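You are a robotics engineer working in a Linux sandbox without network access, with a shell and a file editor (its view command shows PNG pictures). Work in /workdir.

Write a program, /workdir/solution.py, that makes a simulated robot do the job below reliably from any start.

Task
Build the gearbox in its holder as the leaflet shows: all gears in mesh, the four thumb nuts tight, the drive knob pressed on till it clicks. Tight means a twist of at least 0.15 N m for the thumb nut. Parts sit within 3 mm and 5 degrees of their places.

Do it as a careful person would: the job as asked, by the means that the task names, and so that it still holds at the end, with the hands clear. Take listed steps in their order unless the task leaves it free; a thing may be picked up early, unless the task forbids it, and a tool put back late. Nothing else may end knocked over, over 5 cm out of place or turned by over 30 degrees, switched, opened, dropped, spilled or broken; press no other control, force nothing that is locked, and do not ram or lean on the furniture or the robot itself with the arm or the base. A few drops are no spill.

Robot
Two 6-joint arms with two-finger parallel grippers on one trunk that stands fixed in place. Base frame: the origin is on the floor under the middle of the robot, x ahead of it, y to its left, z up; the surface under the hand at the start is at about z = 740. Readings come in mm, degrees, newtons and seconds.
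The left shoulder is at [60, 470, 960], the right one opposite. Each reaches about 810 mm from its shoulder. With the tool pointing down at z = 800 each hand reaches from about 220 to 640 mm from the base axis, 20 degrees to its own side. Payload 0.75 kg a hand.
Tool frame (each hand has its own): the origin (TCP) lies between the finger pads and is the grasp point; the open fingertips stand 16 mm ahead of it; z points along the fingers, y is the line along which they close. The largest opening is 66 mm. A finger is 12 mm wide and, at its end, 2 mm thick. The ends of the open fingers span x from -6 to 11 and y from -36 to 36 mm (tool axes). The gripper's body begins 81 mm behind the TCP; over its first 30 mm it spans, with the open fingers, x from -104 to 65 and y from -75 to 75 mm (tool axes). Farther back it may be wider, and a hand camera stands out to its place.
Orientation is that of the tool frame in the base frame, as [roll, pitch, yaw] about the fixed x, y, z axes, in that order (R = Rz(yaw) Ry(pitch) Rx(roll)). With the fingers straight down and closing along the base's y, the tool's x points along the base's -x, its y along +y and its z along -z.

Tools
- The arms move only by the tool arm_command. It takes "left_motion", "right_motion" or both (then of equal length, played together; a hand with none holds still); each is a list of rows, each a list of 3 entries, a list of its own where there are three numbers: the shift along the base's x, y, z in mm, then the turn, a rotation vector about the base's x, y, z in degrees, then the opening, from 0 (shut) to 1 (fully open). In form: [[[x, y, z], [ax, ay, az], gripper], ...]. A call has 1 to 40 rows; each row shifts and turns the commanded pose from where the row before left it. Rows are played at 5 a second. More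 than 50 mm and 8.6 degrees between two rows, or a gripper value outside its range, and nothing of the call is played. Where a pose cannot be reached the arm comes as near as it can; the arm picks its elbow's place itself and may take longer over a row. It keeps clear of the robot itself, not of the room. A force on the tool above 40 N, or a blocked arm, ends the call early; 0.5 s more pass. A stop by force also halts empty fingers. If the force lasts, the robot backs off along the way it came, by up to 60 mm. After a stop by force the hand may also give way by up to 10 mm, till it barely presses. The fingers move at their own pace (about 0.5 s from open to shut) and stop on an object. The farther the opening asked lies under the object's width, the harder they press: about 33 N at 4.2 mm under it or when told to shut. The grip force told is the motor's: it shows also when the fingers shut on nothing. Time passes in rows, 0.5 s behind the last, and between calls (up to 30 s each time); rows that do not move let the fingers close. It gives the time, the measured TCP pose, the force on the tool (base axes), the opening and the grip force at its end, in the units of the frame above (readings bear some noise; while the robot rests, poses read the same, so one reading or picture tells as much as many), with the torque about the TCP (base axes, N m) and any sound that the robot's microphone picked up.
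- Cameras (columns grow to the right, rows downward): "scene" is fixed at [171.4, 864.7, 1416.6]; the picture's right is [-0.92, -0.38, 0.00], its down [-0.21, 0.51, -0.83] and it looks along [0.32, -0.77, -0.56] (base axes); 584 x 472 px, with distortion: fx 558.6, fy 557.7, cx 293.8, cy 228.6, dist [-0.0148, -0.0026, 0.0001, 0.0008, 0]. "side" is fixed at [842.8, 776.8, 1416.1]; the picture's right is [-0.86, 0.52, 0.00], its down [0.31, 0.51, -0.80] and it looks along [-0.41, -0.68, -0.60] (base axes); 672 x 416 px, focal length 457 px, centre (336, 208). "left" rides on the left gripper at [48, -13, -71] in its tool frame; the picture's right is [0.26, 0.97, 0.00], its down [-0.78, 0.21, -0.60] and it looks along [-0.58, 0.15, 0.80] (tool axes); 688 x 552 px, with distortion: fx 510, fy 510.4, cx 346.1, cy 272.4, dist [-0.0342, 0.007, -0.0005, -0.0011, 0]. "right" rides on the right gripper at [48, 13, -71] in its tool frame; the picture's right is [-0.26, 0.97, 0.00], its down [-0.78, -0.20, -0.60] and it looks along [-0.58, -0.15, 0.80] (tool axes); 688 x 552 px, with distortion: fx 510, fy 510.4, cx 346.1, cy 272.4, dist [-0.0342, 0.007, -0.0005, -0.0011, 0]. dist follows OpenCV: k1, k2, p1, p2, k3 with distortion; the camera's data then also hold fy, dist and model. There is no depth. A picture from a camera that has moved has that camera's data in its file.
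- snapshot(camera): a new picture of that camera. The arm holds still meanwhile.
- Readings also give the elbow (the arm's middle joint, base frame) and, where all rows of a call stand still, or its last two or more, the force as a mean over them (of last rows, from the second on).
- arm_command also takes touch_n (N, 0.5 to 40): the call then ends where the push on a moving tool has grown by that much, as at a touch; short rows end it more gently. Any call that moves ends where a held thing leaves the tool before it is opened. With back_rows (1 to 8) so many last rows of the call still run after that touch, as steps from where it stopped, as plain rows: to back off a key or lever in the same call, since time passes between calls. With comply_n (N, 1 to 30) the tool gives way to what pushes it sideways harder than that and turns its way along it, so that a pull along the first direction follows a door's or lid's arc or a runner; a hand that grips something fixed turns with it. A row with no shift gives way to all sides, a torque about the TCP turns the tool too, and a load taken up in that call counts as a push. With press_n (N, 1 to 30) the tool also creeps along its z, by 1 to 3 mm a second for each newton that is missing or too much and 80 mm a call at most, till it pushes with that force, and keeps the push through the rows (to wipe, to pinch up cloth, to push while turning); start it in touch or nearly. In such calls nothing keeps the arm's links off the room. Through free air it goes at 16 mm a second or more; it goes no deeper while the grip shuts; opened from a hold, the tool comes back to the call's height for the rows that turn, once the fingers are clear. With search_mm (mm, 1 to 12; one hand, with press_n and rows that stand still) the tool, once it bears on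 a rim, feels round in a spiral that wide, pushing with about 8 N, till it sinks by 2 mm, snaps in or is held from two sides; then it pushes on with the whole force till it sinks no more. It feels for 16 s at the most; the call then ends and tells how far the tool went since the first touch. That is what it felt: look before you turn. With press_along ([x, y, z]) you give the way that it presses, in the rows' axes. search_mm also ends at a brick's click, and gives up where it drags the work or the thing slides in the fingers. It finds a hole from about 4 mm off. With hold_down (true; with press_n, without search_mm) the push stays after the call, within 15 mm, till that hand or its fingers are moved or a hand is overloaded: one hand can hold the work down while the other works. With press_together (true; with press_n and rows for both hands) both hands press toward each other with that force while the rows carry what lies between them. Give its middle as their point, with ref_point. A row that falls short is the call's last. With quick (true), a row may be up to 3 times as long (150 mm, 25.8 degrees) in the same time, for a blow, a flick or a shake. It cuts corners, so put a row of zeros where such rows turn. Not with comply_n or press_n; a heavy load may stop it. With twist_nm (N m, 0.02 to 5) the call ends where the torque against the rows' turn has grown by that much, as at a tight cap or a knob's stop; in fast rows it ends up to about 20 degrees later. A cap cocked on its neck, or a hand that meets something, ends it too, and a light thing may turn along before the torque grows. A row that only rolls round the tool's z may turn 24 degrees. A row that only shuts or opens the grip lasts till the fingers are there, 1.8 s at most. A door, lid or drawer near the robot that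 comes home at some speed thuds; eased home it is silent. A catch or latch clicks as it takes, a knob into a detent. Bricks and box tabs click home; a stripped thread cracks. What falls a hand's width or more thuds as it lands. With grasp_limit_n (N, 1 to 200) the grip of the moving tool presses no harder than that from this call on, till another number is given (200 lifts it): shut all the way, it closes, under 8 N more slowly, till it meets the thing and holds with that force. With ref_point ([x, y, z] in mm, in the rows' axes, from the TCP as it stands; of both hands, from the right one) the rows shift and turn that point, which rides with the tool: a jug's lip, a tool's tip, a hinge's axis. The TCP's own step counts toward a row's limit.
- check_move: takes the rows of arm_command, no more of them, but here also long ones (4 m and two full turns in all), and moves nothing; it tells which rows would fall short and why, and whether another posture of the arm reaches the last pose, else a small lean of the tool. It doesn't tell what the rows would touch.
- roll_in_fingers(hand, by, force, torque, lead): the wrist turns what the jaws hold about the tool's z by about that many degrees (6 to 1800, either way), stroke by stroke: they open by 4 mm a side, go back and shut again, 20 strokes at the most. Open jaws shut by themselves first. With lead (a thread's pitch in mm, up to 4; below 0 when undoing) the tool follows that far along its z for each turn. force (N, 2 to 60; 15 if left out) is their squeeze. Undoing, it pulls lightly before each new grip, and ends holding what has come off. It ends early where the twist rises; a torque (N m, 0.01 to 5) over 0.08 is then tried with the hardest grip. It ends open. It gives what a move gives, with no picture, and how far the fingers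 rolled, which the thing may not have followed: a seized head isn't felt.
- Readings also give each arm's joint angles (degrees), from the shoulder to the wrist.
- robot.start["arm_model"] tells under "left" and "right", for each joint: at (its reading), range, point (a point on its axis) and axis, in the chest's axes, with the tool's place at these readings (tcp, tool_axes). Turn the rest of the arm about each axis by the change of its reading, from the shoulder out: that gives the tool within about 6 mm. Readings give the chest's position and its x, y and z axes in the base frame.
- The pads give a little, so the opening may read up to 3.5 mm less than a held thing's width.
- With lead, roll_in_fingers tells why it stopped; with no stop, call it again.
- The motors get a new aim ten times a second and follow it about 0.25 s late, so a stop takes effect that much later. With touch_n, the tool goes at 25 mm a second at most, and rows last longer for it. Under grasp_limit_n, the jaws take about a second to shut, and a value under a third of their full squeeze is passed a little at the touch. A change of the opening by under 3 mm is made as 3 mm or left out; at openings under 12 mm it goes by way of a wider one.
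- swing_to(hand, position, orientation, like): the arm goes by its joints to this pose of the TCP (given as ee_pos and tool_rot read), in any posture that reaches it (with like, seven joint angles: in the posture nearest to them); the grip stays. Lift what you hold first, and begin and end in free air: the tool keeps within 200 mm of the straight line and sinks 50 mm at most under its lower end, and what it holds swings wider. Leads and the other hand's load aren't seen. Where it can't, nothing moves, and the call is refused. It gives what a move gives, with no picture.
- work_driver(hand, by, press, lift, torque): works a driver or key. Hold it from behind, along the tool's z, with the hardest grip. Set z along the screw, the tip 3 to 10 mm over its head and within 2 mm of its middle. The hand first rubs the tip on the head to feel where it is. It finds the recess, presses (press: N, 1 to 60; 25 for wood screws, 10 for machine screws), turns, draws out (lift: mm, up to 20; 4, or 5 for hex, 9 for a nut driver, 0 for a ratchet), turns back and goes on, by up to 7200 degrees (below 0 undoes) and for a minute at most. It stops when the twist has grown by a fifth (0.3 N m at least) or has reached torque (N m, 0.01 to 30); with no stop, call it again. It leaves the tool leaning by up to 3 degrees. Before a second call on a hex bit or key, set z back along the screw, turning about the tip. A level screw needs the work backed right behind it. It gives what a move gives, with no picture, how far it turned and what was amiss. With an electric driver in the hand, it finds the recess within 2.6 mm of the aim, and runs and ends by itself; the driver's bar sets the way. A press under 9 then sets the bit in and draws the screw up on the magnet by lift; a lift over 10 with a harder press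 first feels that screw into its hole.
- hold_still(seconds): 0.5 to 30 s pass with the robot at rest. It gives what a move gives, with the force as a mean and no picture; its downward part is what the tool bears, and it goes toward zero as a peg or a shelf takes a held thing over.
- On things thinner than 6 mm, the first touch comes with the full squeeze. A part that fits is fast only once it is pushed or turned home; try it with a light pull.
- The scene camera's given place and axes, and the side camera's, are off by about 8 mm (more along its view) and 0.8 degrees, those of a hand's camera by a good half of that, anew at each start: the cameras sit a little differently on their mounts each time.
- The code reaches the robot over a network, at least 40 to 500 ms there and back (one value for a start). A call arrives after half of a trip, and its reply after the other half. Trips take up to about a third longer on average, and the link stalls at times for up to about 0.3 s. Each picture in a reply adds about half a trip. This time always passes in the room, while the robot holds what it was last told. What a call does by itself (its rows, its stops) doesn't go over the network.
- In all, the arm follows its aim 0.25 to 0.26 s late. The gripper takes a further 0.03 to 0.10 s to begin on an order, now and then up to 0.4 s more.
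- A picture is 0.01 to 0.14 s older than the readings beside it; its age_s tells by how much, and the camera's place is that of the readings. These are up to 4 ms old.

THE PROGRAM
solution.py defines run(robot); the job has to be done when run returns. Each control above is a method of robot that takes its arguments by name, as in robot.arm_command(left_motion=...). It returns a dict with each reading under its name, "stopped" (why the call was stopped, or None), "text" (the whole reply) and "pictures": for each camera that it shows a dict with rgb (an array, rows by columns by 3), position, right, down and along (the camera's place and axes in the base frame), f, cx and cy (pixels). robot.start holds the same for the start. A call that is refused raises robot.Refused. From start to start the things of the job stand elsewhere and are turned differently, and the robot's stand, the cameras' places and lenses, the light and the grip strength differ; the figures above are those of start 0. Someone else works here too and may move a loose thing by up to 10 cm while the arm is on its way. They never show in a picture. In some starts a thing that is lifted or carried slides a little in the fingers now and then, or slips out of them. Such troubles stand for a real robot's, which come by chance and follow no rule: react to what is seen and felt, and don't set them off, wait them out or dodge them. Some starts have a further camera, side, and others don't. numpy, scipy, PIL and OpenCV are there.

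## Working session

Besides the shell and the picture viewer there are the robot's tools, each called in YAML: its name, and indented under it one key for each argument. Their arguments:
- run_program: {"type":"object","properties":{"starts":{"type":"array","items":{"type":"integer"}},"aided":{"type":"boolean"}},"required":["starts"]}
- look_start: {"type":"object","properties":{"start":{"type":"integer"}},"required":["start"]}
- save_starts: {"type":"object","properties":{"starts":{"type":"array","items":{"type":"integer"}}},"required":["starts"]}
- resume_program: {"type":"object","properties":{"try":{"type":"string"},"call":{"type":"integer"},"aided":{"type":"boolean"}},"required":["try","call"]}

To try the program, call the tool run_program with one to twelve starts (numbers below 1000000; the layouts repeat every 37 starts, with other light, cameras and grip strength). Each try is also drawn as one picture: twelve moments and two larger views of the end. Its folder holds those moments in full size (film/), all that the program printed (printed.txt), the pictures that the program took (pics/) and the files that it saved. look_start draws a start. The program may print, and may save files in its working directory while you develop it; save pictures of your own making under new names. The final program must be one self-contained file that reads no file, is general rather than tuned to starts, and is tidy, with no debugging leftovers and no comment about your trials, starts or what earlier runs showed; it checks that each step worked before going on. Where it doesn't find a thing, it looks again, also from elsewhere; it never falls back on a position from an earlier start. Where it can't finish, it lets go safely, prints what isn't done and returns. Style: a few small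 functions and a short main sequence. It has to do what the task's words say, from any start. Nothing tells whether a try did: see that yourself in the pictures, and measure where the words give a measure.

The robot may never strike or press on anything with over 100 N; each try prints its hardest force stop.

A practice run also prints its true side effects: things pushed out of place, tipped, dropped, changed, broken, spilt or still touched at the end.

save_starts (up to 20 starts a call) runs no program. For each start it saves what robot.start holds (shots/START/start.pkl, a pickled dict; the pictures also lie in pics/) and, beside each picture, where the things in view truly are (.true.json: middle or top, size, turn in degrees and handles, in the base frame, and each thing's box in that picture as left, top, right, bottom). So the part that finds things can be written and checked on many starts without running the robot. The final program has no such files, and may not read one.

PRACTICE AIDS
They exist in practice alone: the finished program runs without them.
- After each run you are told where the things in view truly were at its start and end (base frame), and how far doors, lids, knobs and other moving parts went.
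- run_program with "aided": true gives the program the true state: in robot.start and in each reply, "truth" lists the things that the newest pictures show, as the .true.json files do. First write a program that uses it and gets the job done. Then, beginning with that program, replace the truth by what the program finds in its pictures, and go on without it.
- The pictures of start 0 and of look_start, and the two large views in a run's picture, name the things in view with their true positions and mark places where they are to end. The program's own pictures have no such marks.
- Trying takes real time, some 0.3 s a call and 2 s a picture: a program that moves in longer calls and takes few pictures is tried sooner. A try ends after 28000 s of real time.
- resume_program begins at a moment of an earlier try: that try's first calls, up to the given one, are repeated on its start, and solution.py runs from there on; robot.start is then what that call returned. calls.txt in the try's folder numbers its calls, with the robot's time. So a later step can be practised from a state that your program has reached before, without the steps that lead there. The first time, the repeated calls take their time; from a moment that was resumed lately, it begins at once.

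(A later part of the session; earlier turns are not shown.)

```bash
cd /workdir/dev; ls -la; wc -l *.py; cat build.sh; cat vis.py
```

```text
total 117872
drwxr-xr-x 2 agent agent     4096 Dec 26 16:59 .
drwxr-xr-x 8 agent agent     4096 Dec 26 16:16 ..
-rw-r--r-- 1 agent agent     7996 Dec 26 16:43 arm.py
-rw-r--r-- 1 agent agent   158522 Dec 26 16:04 base.pkl
-rwxr-xr-x 1 agent agent      164 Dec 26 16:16 build.sh
-rw-r--r-- 1 agent agent     1769 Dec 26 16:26 c1.py
-rw-r--r-- 1 agent agent    12916 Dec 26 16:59 cell.py
-rw-r--r-- 1 agent agent     1512 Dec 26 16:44 col.py
-rw-r--r-- 1 agent agent     1928 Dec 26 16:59 devlog.py
-rw-r--r-- 1 agent agent     1419 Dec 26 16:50 exp10.py
-rw-r--r-- 1 agent agent     2010 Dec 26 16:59 exp11.py
-rw-r--r-- 1 agent agent     1642 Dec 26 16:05 exp4.py
-rw-r--r-- 1 agent agent      944 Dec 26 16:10 exp5.py
-rw-r--r-- 1 agent agent     1533 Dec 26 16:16 exp6.py
-rw-r--r-- 1 agent agent     1223 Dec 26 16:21 exp7.py
-rw-r--r-- 1 agent agent     1400 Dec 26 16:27 exp8.py
-rw-r--r-- 1 agent agent     1124 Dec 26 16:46 exp9.py
-rw-r--r-- 1 agent agent      637 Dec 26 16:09 f1.py
-rw-r--r-- 1 agent agent      258 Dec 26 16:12 f2.py
-rw-r--r-- 1 agent agent      383 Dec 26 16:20 f3.py
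-rw-r--r-- 1 agent agent      497 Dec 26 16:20 f4.py
-rw-r--r-- 1 agent agent      417 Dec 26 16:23 f5.py
-rw-r--r-- 1 agent agent      301 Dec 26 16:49 f6.py
-rw-r--r-- 1 agent agent      458 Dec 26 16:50 f7.py
-rw-r--r-- 1 agent agent      683 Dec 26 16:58 f8.py
-rw-r--r-- 1 agent agent     1504 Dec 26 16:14 fg.py
-rw-r--r-- 1 agent agent     1930 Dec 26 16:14 fg2.py
-rw-r--r-- 1 agent agent  3058941 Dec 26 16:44 fit_bal.pkl
-rw-r--r-- 1 agent agent  9394428 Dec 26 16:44 fit_gea.pkl
-rw-r--r-- 1 agent agent 20820926 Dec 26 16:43 fit_mid.pkl
-rw-r--r-- 1 agent agent 19907110 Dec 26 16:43 fit_out.pkl
-rw-r--r-- 1 agent agent  4702811 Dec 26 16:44 fit_pla.pkl
-rw-r--r-- 1 agent agent 54040873 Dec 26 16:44 fit_rin.pkl
-rw-r--r-- 1 agent agent  4889574 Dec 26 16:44 fit_sun.pkl
-rw-r--r-- 1 agent agent  3420799 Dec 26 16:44 fit_thu.pkl
-rw-r--r-- 1 agent agent     1205 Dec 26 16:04 g1.py
-rw-r--r-- 1 agent agent     1014 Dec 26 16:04 g2.py
-rw-r--r-- 1 agent agent      274 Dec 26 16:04 k1.py
-rw-r--r-- 1 agent agent     1662 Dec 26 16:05 k2.py
-rw-r--r-- 1 agent agent    50889 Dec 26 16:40 k3.pkl
-rw-r--r-- 1 agent agent      883 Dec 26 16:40 k3.py
-rw-r--r-- 1 agent agent     1813 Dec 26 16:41 k4.py
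-rw-r--r-- 1 agent agent     1020 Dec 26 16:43 k5.pkl
-rw-r--r-- 1 agent agent     1493 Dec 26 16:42 k5.py
-rw-r--r-- 1 agent agent      966 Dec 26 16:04 kin.py
-rw-r--r-- 1 agent agent     4740 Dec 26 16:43 m1.py
-rw-r--r-- 1 agent agent     7453 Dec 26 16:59 parts.py
-rw-r--r-- 1 agent agent     1676 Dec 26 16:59 plan.py
-rw-r--r-- 1 agent agent      730 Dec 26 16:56 s1.py
-rw-r--r-- 1 agent agent      485 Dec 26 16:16 t1.py
-rw-r--r-- 1 agent agent     4222 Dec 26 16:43 tools.py
-rw-r--r-- 1 agent agent      299 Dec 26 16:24 v1.py
-rw-r--r-- 1 agent agent      106 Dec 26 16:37 v2.py
-rw-r--r-- 1 agent agent      399 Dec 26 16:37 v3.py
-rw-r--r-- 1 agent agent      383 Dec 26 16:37 v4.py
-rw-r--r-- 1 agent agent      642 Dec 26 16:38 v5.py
-rw-r--r-- 1 agent agent      181 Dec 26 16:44 v6.py
-rw-r--r-- 1 agent agent    11782 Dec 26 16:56 vis.py
  169 arm.py
   34 c1.py
  242 cell.py
   29 col.py
   38 devlog.py
   29 exp10.py
   33 exp11.py
   29 exp4.py
   20 exp5.py
   30 exp6.py
   22 exp7.py
   24 exp8.py
   20 exp9.py
   14 f1.py
    5 f2.py
    7 f3.py
    9 f4.py
   12 f5.py
    9 f6.py
    8 f7.py
   12 f8.py
   28 fg.py
   34 fg2.py
   23 g1.py
   17 g2.py
    5 k1.py
   35 k2.py
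   19 k3.py
   23 k4.py
   25 k5.py
   23 kin.py
   74 m1.py
  202 parts.py
   36 plan.py
   14 s1.py
    7 t1.py
   65 tools.py
    4 v1.py
    3 v2.py
    9 v3.py
    8 v4.py
   15 v5.py
    5 v6.py
  259 vis.py
 1728 total
#!/bin/bash
cd /workdir/dev; cat "$@" | grep -v -E '^from (vis|arm|parts|cell|job|plan|tools|devlog) import' > ../solution.py; python3 -m py_compile ../solution.py
import cv2
import numpy as np
from scipy.spatial import ConvexHull
from scipy.spatial.transform import Rotation


def frame(pos=(0, 0, 0), rot=None):
    T = np.eye(4)
    T[:3, 3] = pos
    if rot is not None:
        T[:3, :3] = rot
    return T


def turn(x=0.0, y=0.0, z=0.0):
    return frame(rot=Rotation.from_rotvec([x, y, z], degrees=True).as_matrix())


def shift(x=0.0, y=0.0, z=0.0):
    return frame((x, y, z))


def inv(T):
    return frame(-T[:3, :3].T @ T[:3, 3], T[:3, :3].T)


def apply(T, P):
    return np.asarray(P, float) @ T[:3, :3].T + T[:3, 3]


def twist(T):
    return np.r_[T[:3, 3], Rotation.from_matrix(T[:3, :3]).as_rotvec(degrees=True)]


def untwist(v):
    return shift(*v[:3]) @ turn(*v[3:])


def yaw_of(T):
    return np.degrees(np.arctan2(T[1, 0] - T[0, 1], T[0, 0] + T[1, 1]))


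def tilt_of(T):
    return np.degrees(np.arccos(np.clip(T[2, 2], -1, 1)))


def upright(T):
    return shift(*T[:3, 3]) @ turn(z=yaw_of(T))


def wrap(angle, period=360):
    return (angle + period / 2) % period - period / 2


class Shape:
    """Edges that a part shows, and the solids that hide what lies behind it."""

    def __init__(self):
        self.points, self.tangents = np.zeros((0, 3)), np.zeros((0, 3))
        self.walls, self.tubes, self.hulls = np.zeros((0, 4)), [], []

    def edge(self, P, T):
        self.points, self.tangents = np.r_[self.points, P], np.r_[self.tangents, T]

    def circle(self, r, z, x=0.0, y=0.0, n=40):
        a = np.arange(n) * 2 * np.pi / n
        self.edge(np.c_[x + r * np.cos(a), y + r * np.sin(a), np.full(n, z)], np.c_[-np.sin(a), np.cos(a), 0 * a])

    def line(self, p, q, n):
        p, q = np.array(p, float), np.array(q, float)
        self.edge(p + np.outer((np.arange(n) + 0.5) / n, q - p), np.tile((q - p) / np.linalg.norm(q - p), (n, 1)))

    def wall(self, r, z0, z1, x=0.0, y=0.0, n=6):
        z = z0 + (np.arange(n) + 0.5) / n * (z1 - z0)
        self.walls = np.r_[self.walls, np.c_[np.full(n, x), np.full(n, y), z, np.full(n, r)]]

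    def tube(self, r, z0, z1, x=0.0, y=0.0, bore=0.0):
        self.tubes.append((x, y, r, bore, z0, z1))

    def drum(self, r, z0, z1, x=0.0, y=0.0, bore=0.0, n=32):
        self.circle(r, z1, x, y, n)
        self.circle(r, z0, x, y, n)
        self.wall(r, z0, z1, x, y, n // 6)
        self.tube(r, z0, z1, x, y, bore)
        if bore:
            self.circle(bore, z1, x, y, n * 2 // 3)

    def pin(self, z0, z1, x=0.0, y=0.0):
        """A steel pin with a chamfered top."""
        self.drum(3.9, z0, z1 - 1.4, x, y, n=12)
        self.wall(3.9, z0, z1 - 1.4, x, y, 8)
        self.circle(2.65, z1, x, y, 12)
        self.tube(2.65, z1 - 1.6, z1, x, y)

    def gear(self, height):
        """Twelve teeth with pointed ends, one of them along x."""
        self.tube(9.5, 0, height)
        lo, hi = 1.4, height - 1.4
        for k in range(12):
            T = turn(z=30 * k)
            self.hull(apply(T, [(r, s * w, z) for r, w in ((9, 1.6), (11.8, 1.6), (13.6, 0.55)) for s in (-1, 1) for z in (lo, hi)]))
            for s in (-1, 1):
                self.line(*apply(T, [(13.6, 0.55 * s, lo), (13.6, 0.55 * s, hi)]), 3)
                self.line(*apply(T, [(10, 0.95 * s, height), (12, 0.95 * s, height)]), 2)
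                for z in (lo, hi):
                    self.line(*apply(T, [(11.8, 1.6 * s, z), (13.6, 0.55 * s, z)]), 1)
                    self.line(*apply(T, [(10, 1.6 * s, z), (11.8, 1.6 * s, z)]), 1)

    def hull(self, corners):
        self.hulls.append(np.unique(ConvexHull(corners).equations.round(6), axis=0))

    def box(self, hx, hy, z0, z1, x=0.0, y=0.0):
        self.hull([(x + i * hx, y + j * hy, z) for i in (-1, 1) for j in (-1, 1) for z in (z0, z1)])

    def samples(self, eye):
        """Points and tangents of all edges, with the outlines of round walls as seen from the eye."""
        d = eye[:2] - self.walls[:, :2]
        a, b = np.arctan2(d[:, 1], d[:, 0]), np.arccos(np.minimum(self.walls[:, 3] / np.hypot(*d.T), 1))
        sides = [self.walls[:, :3] + self.walls[:, 3:] * np.c_[np.cos(c), np.sin(c), 0 * c] for c in (a + b, a - b)]
        return np.vstack([self.points] + sides), np.r_[self.tangents, np.tile([0, 0, 1.0], (2 * len(d), 1))]

    def hides(self, P, eye):
        """Which points lie behind this shape's solids; all in the shape's own frame."""
        D = eye - P
        span = np.linalg.norm(D, axis=1)
        D = D / span[:, None] + 1e-9
        hidden = np.zeros(len(P), bool)
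        for x, y, r, bore, z0, z1 in self.tubes:
            t = (np.array([[z0 + 0.05], [z1 - 0.05]]) - P[:, 2]) / D[:, 2]
            lo, hi = np.maximum(t.min(0), 0), np.minimum(t.max(0), span)
            a, off = (D[:, :2] ** 2).sum(1), P[:, :2] - (x, y)
            mid = -(off * D[:, :2]).sum(1) / a
            miss = (off ** 2).sum(1) - mid ** 2 * a
            inside = []
            for radius in (r - 0.05, bore + 0.05):
                half = np.sqrt(np.maximum(radius ** 2 - miss, 0) / a)
                inside.append(np.maximum(np.minimum(hi, mid + half) - np.maximum(lo, mid - half), 0))
            hidden |= inside[0] - inside[1] > 0.2
        for planes in self.hulls:
            rate, gap = D @ planes[:, :3].T, P @ planes[:, :3].T + planes[:, 3] + 0.05
            t = -gap / rate
            lo = np.maximum(np.where(rate < 0, t, -1e9).max(1), 0)
            hidden |= np.minimum(np.where(rate > 0, t, 1e9).min(1), span) - lo > 0.2
        return hidden


class Picture:
    """One camera picture; poses handed to it are in the camera's frame."""

    def __init__(self, data):
        self.rgb = np.ascontiguousarray(data['rgb'])
        self.focal = np.array([data['f'], data.get('fy', data['f'])])
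        self.centre = np.array([data['cx'], data['cy']])
        self.dist = np.array(data.get('dist', np.zeros(5)), float)
        self.size = np.array(self.rgb.shape[1::-1])
        self.smooth = cv2.GaussianBlur(self.rgb.astype(np.float32), (0, 0), 0.7)
        self._slopes = None

    def project(self, P):
        x, y = (P[:, :2] / np.maximum(P[:, 2:], 1.0)).T
        k1, k2, p1, p2, _ = self.dist
        r2 = np.minimum(x * x + y * y, 2.0)
        k = 1 + k1 * r2 + k2 * r2 * r2
        return self.centre + self.focal * np.c_[x * k + 2 * p1 * x * y + p2 * (r2 + 2 * x * x),
                                                y * k + 2 * p2 * x * y + p1 * (r2 + 2 * y * y)]

    def rays(self, uv):
        K = np.array([[self.focal[0], 0, self.centre[0]], [0, self.focal[1], self.centre[1]], [0, 0, 1]])
        flat = cv2.undistortPoints(np.array(uv, float).reshape(-1, 1, 2), K, self.dist).reshape(-1, 2)
        return np.c_[flat, np.ones(len(flat))]

    def colours(self, uv):
        uv = uv.astype(np.float32)
        flat = uv.reshape(len(uv), -1, 2)
        out = cv2.remap(self.smooth, flat[..., 0], flat[..., 1], cv2.INTER_LINEAR, borderMode=cv2.BORDER_REPLICATE)
        return out.reshape(uv.shape[:-1] + (3,))

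    def outline(self, shape, T, others=()):
        """Index, point, pixel and picture normal of each edge sample that is in plain view."""
        eye = inv(T)[:3, 3]
        P, tangent = shape.samples(eye)
        C = apply(T, P)
        uv = self.project(C)
        along = self.project(apply(T, P + 0.1 * tangent)) - uv
        length = np.linalg.norm(along, axis=1)
        seen = (C[:, 2] > 20) & (uv > 4).all(1) & (uv < self.size - 5).all(1) & (length * C[:, 2] > 10)
        seen[seen] = ~shape.hides(P[seen], eye)
        for other, U in others:
            seen[seen] = ~other.hides(apply(inv(U), C[seen]), inv(U)[:3, 3])
        return np.flatnonzero(seen), P[seen], uv[seen], along[seen, ::-1] * (1, -1) / length[seen, None]

    def find_edges(self, uv, normal, reach):
        """Offset along each normal to the likeliest colour step, and that step's strength."""
        s = np.arange(-np.ceil(reach) - 1, np.ceil(reach) + 1.1, 0.5)
        line = uv[:, None] + s[:, None] * normal[:, None]
        side = normal[:, None, ::-1] * (1, -1)
        profile = sum(self.colours(line + k * side) for k in (-1.2, 0, 1.2)) / 3
        step = np.linalg.norm(profile[:, 2:] - profile[:, :-2], axis=2)
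        light = np.sqrt(profile[:, 2:-2].mean(2) + 25) / 10
        peak = (step[:, 1:-1] >= step[:, 2:]) & (step[:, 1:-1] > step[:, :-2])
        merit = peak * np.sqrt(step[:, 1:-1] / light) * np.exp(-0.5 * (s[2:-2] / (0.7 * reach)) ** 2)
        best, rows = merit.argmax(1), np.arange(len(uv))
        a, b, c = (step[rows, best + k] for k in range(3))
        offset = s[best + 2] + 0.25 * (a - c) / np.minimum(a - 2 * b + c, -1e-6)
        found = merit[rows, best] > 0
        return offset * found, b * found / light[rows, best]

    def slopes(self):
        """Half-size maps of how strongly the colour changes in each of eight directions."""
        if self._slopes is None:
            small = np.sqrt(cv2.pyrDown(self.smooth) + 10)
            gx, gy = (cv2.Sobel(small, cv2.CV_32F, *d, scale=0.125) for d in ((1, 0), (0, 1)))
            maps = [np.linalg.norm(gx * np.cos(a) + gy * np.sin(a), axis=2) for a in np.arange(8) * np.pi / 8]
            sharp = [np.minimum(np.maximum(maps[i] - maps[(i + 4) % 8], 0), 0.7) for i in range(8)]
            self._slopes = [cv2.GaussianBlur(cv2.dilate(m, np.ones((3, 3))), (0, 0), 1.0).astype(np.float32) for m in sharp]
        return self._slopes

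    def search(self, shape, guesses, reach, others=()):
        """The guesses, each swung about the camera to where its outline matches best; best first."""
        k = int(reach // 2) + 1
        maps = [np.pad(m, k) for m in self.slopes()]
        found = []
        for T in guesses:
            _, P, uv, normal = self.outline(shape, T, others)
            if len(uv) < 12:
                continue
            pick = slice(None, None, 1 + len(uv) // 250)
            bins = np.round(np.arctan2(normal[pick, 1], normal[pick, 0]) * 8 / np.pi).astype(int) % 8
            score = sum(maps[b][v:v + 2 * k + 1, u:u + 2 * k + 1] for b, (u, v) in zip(bins, (uv[pick] / 2).round().astype(int)))
            move = 2.0 * (np.array(np.unravel_index(score.argmax(), score.shape))[::-1] - k)
            a, b = (r / np.linalg.norm(r) for r in self.rays([uv.mean(0), uv.mean(0) + move]))
            found.append((score.max() / len(bins), turn(*np.degrees(np.cross(a, b))) @ T))
        return sorted(found, key=lambda f: -f[0])

    def fit(self, shape, T, spread, others=(), reaches=(6, 4, 3, 2, 2), prior=None):
        """Pose whose edges lie on the picture's, held near the prior by spread (mm, degrees, shape's axes).

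        Also gives the share of the visible edge that was matched, and the pose's information matrix."""
        prior = T if prior is None else prior
        hold = np.diag(1 / np.square(np.array(spread, float)))
        share, info = 0.0, hold
        for reach in reaches:
            _, P, uv, normal = self.outline(shape, T, others)
            if len(P) < 12:
                return T, 0.0, hold
            offset, strength = self.find_edges(uv, normal, reach)
            goal = uv + offset[:, None] * normal
            trust = np.clip((strength - 1.5) / 5, 0, 1)
            for _ in range(3):
                C = apply(T, P)
                miss = ((goal - self.project(C)) * normal).sum(1)
                g = normal * self.focal / C[:, 2:]
                g = np.c_[g, -(g * C[:, :2]).sum(1) / C[:, 2]] @ T[:3, :3]
                J = np.c_[g, np.radians(np.cross(P, g))]
                w = trust / (1 + (miss / (0.2 * reach + 0.1)) ** 2)
                info = J.T @ (J * w[:, None]) + hold
                T = T @ untwist(np.linalg.solve(info, J.T @ (w * miss) + hold @ twist(inv(T) @ prior)))
            share = float(np.mean((np.abs(miss) < 1.0) & (strength > 2.5)))
        return T, share, info
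```

```bash
cd /workdir/dev; cat arm.py parts.py
```

```text
from vis import *

JOINT_AXES = (2, 1, 1, 0, 1, 0)
JOINT_LIMITS = np.array([[-170, -100, 5, -100, 10, -165], [170, 68, 172, 100, 120, 165]])
SLIDING = np.array([0.17, 1.1, 0.4, 0.1, 0.12, 0.15])
STICKING = np.array([0.3, 1.35, 0.7, 0.6, 0.55, 0.45])


def links(q):
    """Frames of the six joints and of the tool, from the shoulder."""
    frames, T = [], np.eye(4)
    for axis, angle, (x, z) in zip(JOINT_AXES, np.radians(q - (0, 0, 90, 0, 0, 0)),
                                   ((0, 0), (0, 0), (59.55, 300), (200, 0), (100, 0), (105, 0))):
        step, i, j = shift(x, 0, z), (axis + 1) % 3, (axis + 2) % 3
        step[i, i] = step[j, j] = np.cos(angle)
        step[j, i], step[i, j] = np.sin(angle), -np.sin(angle)
        T = T @ step
        frames.append(T)
    return frames + [T @ np.array([[0, 0, 1, 95.0], [0, 1, 0, 0], [-1, 0, 0, 0], [0, 0, 0, 1]])]


def jacobian(q, point=(0, 0, 0)):
    """Shift (mm) of a point of the tool and its turn (degrees), in base axes, for each degree of each joint."""
    frames = links(q)
    axes = np.array([T[:3, a] for T, a in zip(frames, JOINT_AXES)])
    arms = apply(frames[-1], point) - [T[:3, 3] for T in frames[:6]]
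    return np.c_[np.radians(np.cross(axes, arms)), axes].T


def solve_joints(T):
    """Joint angles for a tool pose given from the shoulder, and how far the wrist is stretched (mm)."""
    wrist = T[:3, 3] - 200 * T[:3, 2]
    upper, far = np.hypot(59.55, 300), np.linalg.norm(wrist)
    at_shoulder = np.arccos(np.clip((upper ** 2 + far ** 2 - 300 ** 2) / (2 * upper * far), -1, 1))
    at_elbow = np.arccos(np.clip((far ** 2 - upper ** 2 - 300 ** 2) / (2 * upper * 300), -1, 1))
    kink = np.arctan2(59.55, 300)
    waist, shoulder = np.arctan2(wrist[1], wrist[0]), np.arccos(wrist[2] / far) - at_shoulder - kink
    c, s = np.cos(waist), np.sin(waist)
    cp, sp = np.sin(shoulder + at_elbow + kink), -np.cos(shoulder + at_elbow + kink)
    R = np.array([[c * cp, s * cp, -sp], [-s, c, 0], [c * sp, s * sp, cp]]) @ T[:3, :3]
    return np.degrees([waist, shoulder, at_elbow + kink, np.arctan2(R[1, 2], -R[2, 2]),
                       np.arccos(np.clip(R[0, 2], -1, 1)), np.arctan2(R[0, 1], -R[0, 0])]), far


def gap(A, B):
    """Shift and turn, in base axes, that take pose A to pose B."""
    return np.r_[B[:3, 3] - A[:3, 3], twist(frame(rot=B[:3, :3] @ A[:3, :3].T))[3:]]


def leaning(heading, lean):
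    """Tool orientation with the fingers down, tipped by lean toward the heading; they close level."""
    return turn(z=heading) @ turn(y=180 - lean)


def camera_pose(data):
    U, _, V = np.linalg.svd(np.array([data['right'], data['down'], data['along']]).T)
    return frame(data['position'], U @ V)


class Arm:
    """One arm. Poses are true ones: the arm's build errors and its friction are made up for here."""

    def __init__(self, robot, name):
        self.robot, self.name = robot, name
        start = robot.start
        self.shoulder = np.add(start['chest position'], start['arm_model'][name]['point'][1])
        self.signs = np.array([-1, 1, 1, -1, 1, -1]) if name == 'left' else np.ones(6)
        self.given_mount = untwist(np.array([48.1, -12.8, -70.8, -31.14, -23.97, 72.44]) if name == 'left' else
                                   np.array([48.1, 12.8, -70.8, -25.67, -33.36, 100.79]))
        self.set_errors(np.zeros(17))
        self.read(start)
        self.aim, self.opening = self.q.copy(), 66.0

    def set_errors(self, errors):
        """Errors of the six joint zeros, of the camera's mount (six) and of the arm's foot (five)."""
        self.errors, self.zeros = errors, errors[:6]
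        self.mount = self.given_mount @ untwist(errors[6:12])
        self.foot = shift(*self.shoulder) @ untwist(np.r_[errors[12:], 0])

    def motor_pose(self, q):
        return shift(*self.shoulder) @ links(q)[-1]

    def pose_at(self, q):
        return self.foot @ links(q + self.zeros)[-1]

    @property
    def pose(self):
        return self.pose_at(self.q)

    def joints_for(self, T):
        return solve_joints(inv(self.foot) @ T)[0] - self.zeros

    def stretch(self, T):
        """How far the wrist is from the shoulder for this pose; endless where a joint cannot do it."""
        q, far = solve_joints(inv(self.foot) @ T)
        q = q - self.zeros
        return far if (q > JOINT_LIMITS[0]).all() and (q < JOINT_LIMITS[1]).all() else np.inf

    def bearing(self, point):
        return np.degrees(np.arctan2(point[1] - self.shoulder[1], point[0] - self.shoulder[0]))

    def match_joints(self, q, T, weight):
        """Joint angles near the read ones that give the read pose, which is the finer reading."""
        J, W = jacobian(q), np.square([1, 1, 1, weight, weight, weight])
        return q + np.linalg.solve(J.T @ (J * W[:, None]) + np.eye(6), J.T @ (W * gap(self.motor_pose(q), T)))

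    def read(self, reply):
        told = frame(reply[self.name + '_ee_pos'],
                     Rotation.from_euler('xyz', reply[self.name + '_tool_rot'], degrees=True).as_matrix())
        self.q = self.match_joints(np.array(reply[self.name + '_joint angles'])[[0, 1, 3, 4, 5, 6]] * self.signs, told, 1)
        self.width = reply[self.name + '_width']
        self.reply = reply

    def look(self):
        data = self.robot.snapshot(camera=self.name)['pictures'][self.name]
        self.q = self.match_joints(self.q, camera_pose(data) @ inv(self.given_mount), 10)
        return data

    def play(self, aims, opening=None, **options):
        """Send joint aims as rows of the arm's command."""
        if opening is not None:
            self.opening = opening
        rows, T = [], self.motor_pose(self.aim)
        for aim in aims:
            U = self.motor_pose(aim)
            step = gap(T, U)
            n = int(max(np.linalg.norm(step[:3]) / 49, np.linalg.norm(step[3:]) / 8.5)) + 1
            rows += n * [[(step[:3] / n).tolist(), (step[3:] / n).tolist(), float(np.clip(self.opening / 66, 0, 1))]]
            T = U
        for k in range(0, len(rows), 40):
            self.read(self.robot.arm_command(**{self.name + '_motion': rows[k:k + 40]}, **options))
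            if self.reply['stopped']:
                self.aim = self.q.copy()
                return False
        self.aim = aims[-1]
        return True

    def path(self, A, B, speed):
        """Poses from A to B, swinging about the shoulder, a row apart and easing in and out."""
        a, b = (shift(*self.shoulder) @ turn(z=self.bearing(T[:3, 3])) for T in (A, B))
        near, step, swing = inv(a) @ A, gap(inv(a) @ A, inv(b) @ B), twist(inv(a) @ b)[5]
        whole = gap(A, B)
        n = int(max(np.linalg.norm(whole[:3]) / speed, np.linalg.norm(whole[3:]) / 6)) + 2
        t = np.arange(1, n + 1) / n
        return [a @ turn(z=swing * s) @ frame(near[:3, 3] + s * step[:3], turn(*s * step[3:])[:3, :3] @ near[:3, :3])
                for s in t - 0.4 * np.sin(2 * np.pi * t) / (2 * np.pi)]

    def follow(self, goals, rest=1, free=True, **options):
        """Go through joint goals, leading each joint by its friction."""
        aims, last, lead = [], self.q, np.clip(self.aim - self.q, -SLIDING, SLIDING)
        for goal in goals:
            moved = np.abs(goal - last) > 0.03
            lead = np.where(moved, np.sign(goal - last) * SLIDING, lead)
            last = np.where(moved, goal, last)
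            aims.append(goal + lead)
        start = self.q
        done = self.play(aims + rest * aims[-1:], **options)
        if done and free:
            seen = self.aim - self.q
            slid = np.clip((np.abs(self.q - start) - 0.5) / 4, 0, 0.7) * (np.sign(self.q - start) == np.sign(lead))
            self.aim = self.q + np.clip(seen + slid * (lead - seen), -STICKING, STICKING)
        return done

    def move(self, *poses, speed=35, **options):
        goals, T = [], self.pose
        for pose in poses:
            goals += [self.joints_for(U) for U in self.path(T, pose, speed)]
            T = pose
        return self.follow(goals, **options)
from arm import *

TABLE, PLATE = 740.0, 754.2
STUDS = 35.355 * np.array([(1, 1), (-1, 1), (-1, -1), (1, -1)])
STUD_TOP = 84.2
PAD = np.array([3.2, 0, 13])
PINS = 24 * np.array([(1, 0), (-0.5, 0.866), (-0.5, -0.866)])


def holder_shape():
    """The base plate with its studs in the holder, from the middle of the plate's top."""
    m = Shape()
    for s in (-1, 1):
        m.line((50.1 * s, -45, 0), (50.1 * s, 45, 0), 30)
        m.line((-45, 50.1 * s, 0), (45, 50.1 * s, 0), 30)
        m.line((64.9 * s, -68, -10), (64.9 * s, 68, -10), 20)
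        m.line((-58, 74.9 * s, -10), (58, 74.9 * s, -10), 20)
    for x, y in STUDS:
        m.wall(2.9, 2, STUD_TOP - 4, x, y, 20)
        m.tube(2.9, 0, STUD_TOP - 3, x, y)
        m.circle(1.9, STUD_TOP, x, y, 12)
        m.circle(2.9, 0, x, y, 12)
        m.circle(3.95, -9.55, 57.07 * np.sign(x), 67.08 * np.sign(y), 12)
    m.circle(12.3, 0)
    m.box(50.1, 50.1, -10, 0)
    m.box(64.9, 74.9, -13, -10)
    return m


def finger_corners(width, side):
    """Corners of one finger in the tool's frame."""
    levels = ((16.3, -1, 8.4, -0.1, 1.5), (-18, -23.4, 14.7, 3.5, 17.3), (-35, -30, 18, 5.2, 26), (-70, -32, 25, 5.2, 28))
    return np.array([(x, side * (width / 2 + y), z) for z, *span in levels for x in span[:2] for y in span[2:]])


def fingers_shape(width):
    m = Shape()
    for side in (-1, 1):
        m.hull(finger_corners(width, side))
    return m


def skin(corners):
    """Points about 5 mm apart on the faces of a solid, given as four corners for each of its levels."""
    rings = np.array(corners, float).reshape(-1, 4, 3)[:, [0, 1, 3, 2]]
    faces = [rings[0]] + [(a[k - 1], a[k], b[k], b[k - 1]) for a, b in zip(rings, rings[1:]) for k in range(4)]
    points = []
    for a, b, c, d in faces:
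        for u in np.linspace(0, 1, int(np.linalg.norm(c - d) / 5) + 2):
            points.append(np.linspace(a + u * (b - a), d + u * (c - d), int(np.linalg.norm(d - a) / 5) + 2))
    return np.vstack(points)


FINGER_SKIN = skin(finger_corners(0, 1))
BODY_SKIN = np.vstack([skin([(x, y, z) for z in (front, front - 20) for x in (x0, x1) for y in (-half, half)])
                       for x0, x1, half, front in ((-40, 30, 77, -70), (30, 68, 28, -66), (-104, -40, 30, -85))])


def hand_skin(*openings):
    return np.vstack([BODY_SKIN] + [(FINGER_SKIN + (0, w / 2, 0)) * (1, side, 1) for w in openings for side in (-1, 1)])


def clearance(points, posts):
    """How near the points come to upright cylinders (x, y, radius, top)."""
    posts = posts[(posts[:, :2] + posts[:, 2:3] + 20 > points[:, :2].min(0)).all(1) &
                  (posts[:, :2] - posts[:, 2:3] - 20 < points[:, :2].max(0)).all(1)]
    points = points[points[:, 2] < posts[:, 3].max(initial=0) + 20]
    side = np.hypot(points[:, :1] - posts[:, 0], points[:, 1:2] - posts[:, 1]) - posts[:, 2]
    return np.maximum(side, points[:, 2:] - posts[:, 3]).min(initial=20)


def carrier_shape(disc):
    m = Shape()
    m.drum(28.9, disc - 7.1, disc, n=60)
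    for x, y in PINS:
        m.pin(disc, disc + 19.55, x, y)
    return m


def output_shape():
    m = carrier_shape(26.15)
    m.drum(12, 0, 9)
    m.tube(15, 9, 19)
    return m


def middle_shape():
    m = carrier_shape(28.8)
    m.gear(12.5)
    m.tube(7, 12.5, 21.7)
    return m


def planet_shape():
    m = Shape()
    m.gear(12.1)
    m.drum(7.47, 12.1, 21.1, bore=4.12)
    return m


def sun_shape():
    m = Shape()
    m.gear(12.9)
    m.drum(6.9, 12.9, 22.7)
    m.pin(22.7, 52.5)
    return m


def housing_shape(height, bore):
    m = Shape()
    m.drum(44, 0, height, n=80)
    m.tubes[0] = (0, 0, 44, bore, 0, height)
    for x, y in STUDS:
        m.drum(6.97, 0, height, x, y, 3.29, 24)
    return m


def ring_shape():
    m = housing_shape(29.5, 38.7)
    m.circle(38.7, 0, n=60)
    for k in range(36):
        for s in (-1, 1):
            m.line(*apply(turn(z=10 * k), [(35, 0.62 * s, 29.5), (38.5, 1.7 * s, 29.5)]), 2)
    return m


def cover_shape():
    m = housing_shape(15.8, 0)
    m.drum(15.95, 15.8, 25.8, bore=11.95, n=40)
    m.circle(5.9, 19.2, n=20)
    return m


def bearing_shape():
    m = Shape()
    m.drum(10.97, 0, 7, bore=4.34)
    m.circle(9.41, 7)
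    m.circle(6.03, 7, n=24)
    return m


def nut_shape():
    m = Shape()
    m.drum(11.03, 5.1, 14.6, bore=3.23, n=40)
    m.drum(8.2, 0, 5.1, n=24)
    return m


def knob_shape():
    m = Shape()
    m.drum(23, 10, 22, n=60)
    m.drum(9, 0, 10)
    return m


class Part:
    """One kind of part, upright, from the middle of its foot.

    colour: limits of hue, saturation and brightness (the table's is 1). period: the turn after which it looks
    the same, 0 if round. posts: upright cylinders (x, y, radius, top) that hold it, the first being where it is gripped.
    grip: the width between the pads, and the height of the fingertips."""

    def __init__(self, name, count, shape, colour, period, posts, grip, foot=TABLE):
        self.name, self.count, self.shape, self.colour, self.period, self.foot = name, count, shape, colour, period, foot
        self.posts, (self.width, self.tips) = np.array(posts, float), grip
        self.radius, self.height = (np.hypot(*self.posts[:, :2].T) + self.posts[:, 2]).max(), self.posts[:, 3].max()

    def yaws(self, step):
        return np.arange(0, self.period or 1, step)

    def copies(self):
        """The turns that leave the part as it is."""
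        return [turn(z=a) for a in np.arange(0, 360, self.period or 10)]

    def grips(self, lean):
        """Poses of the tool, from the part, in which it can be gripped at this lean."""
        lowest = 3.3 * np.cos(np.radians(lean)) + 5.2 * np.sin(np.radians(lean))
        tool = shift(z=self.tips + lowest) @ leaning(0, lean) @ shift(*-PAD)
        if self is RING:
            return [turn(z=a) @ shift(39.3) @ turn(z=b) @ tool for a in (-15, -5, 5, 15) for b in (-90, 90)]
        return [turn(z=a) @ tool for a in self.yaws(10)]

    def posts_at(self, T):
        tops = apply(T, np.c_[self.posts[:, :2], self.posts[:, 3]])
        return np.c_[tops[:, :2], self.posts[:, 2], tops[:, 2]]


HOLDER = holder_shape()
ORANGE = (14, 29, 0.63, 1, 0.5, 9)
OUTPUT = Part('output carrier', 1, output_shape(), ORANGE, 120, [(0, 0, 29, 26.2)] + [(x, y, 3.9, 45.7) for x, y in PINS], (57.8, 18.5))
MIDDLE = Part('middle carrier', 1, middle_shape(), (208, 236, 0.5, 1, 0.3, 9), 120,
              [(0, 0, 29, 28.8)] + [(x, y, 3.9, 48.4) for x, y in PINS], (57.8, 22.7))
RING = Part('ring gear', 2, ring_shape(), (-30, 330, 0, 0.27, 0.36, 1.3), 90,
            [(0, 0, 44, 29.5)] + [(x, y, 7, 29.5) for x, y in STUDS], (9.4, 19))
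PLANET = Part('planet gear', 6, planet_shape(), (41, 60, 0.7, 1, 0.3, 9), 30, [(0, 0, 7.5, 21.1), (0, 0, 13.6, 12.1)], (15, 13.6))
SUN = Part('sun gear', 1, sun_shape(), (-15, 13, 0.62, 1, 0.2, 9), 30, [(0, 0, 3.9, 52.5), (0, 0, 7, 22.7), (0, 0, 13.6, 13)], (7.8, 30))
COVER = Part('cover', 1, cover_shape(), (155, 195, 0.45, 1, 0.15, 9), 90,
             [(0, 0, 16, 25.8), (0, 0, 44, 15.8)] + [(x, y, 7, 15.8) for x, y in STUDS], (31.9, 17.3))
BEARING = Part('ball bearing', 1, bearing_shape(), (208, 240, 0.33, 1, 0.3, 9), 0, [(0, 0, 11, 7)], (22, 2), TABLE + 16)
NUT = Part('thumb nut', 4, nut_shape(), (-30, 330, 0, 0.5, 0, 0.5), 0, [(0, 0, 11, 14.6)], (22, 5))
KNOB = Part('drive knob', 1, knob_shape(), ORANGE, 0, [(0, 0, 23, 22)], (46, 11))
PARTS = (OUTPUT, MIDDLE, RING, PLANET, SUN, COVER, BEARING, NUT, KNOB)
```

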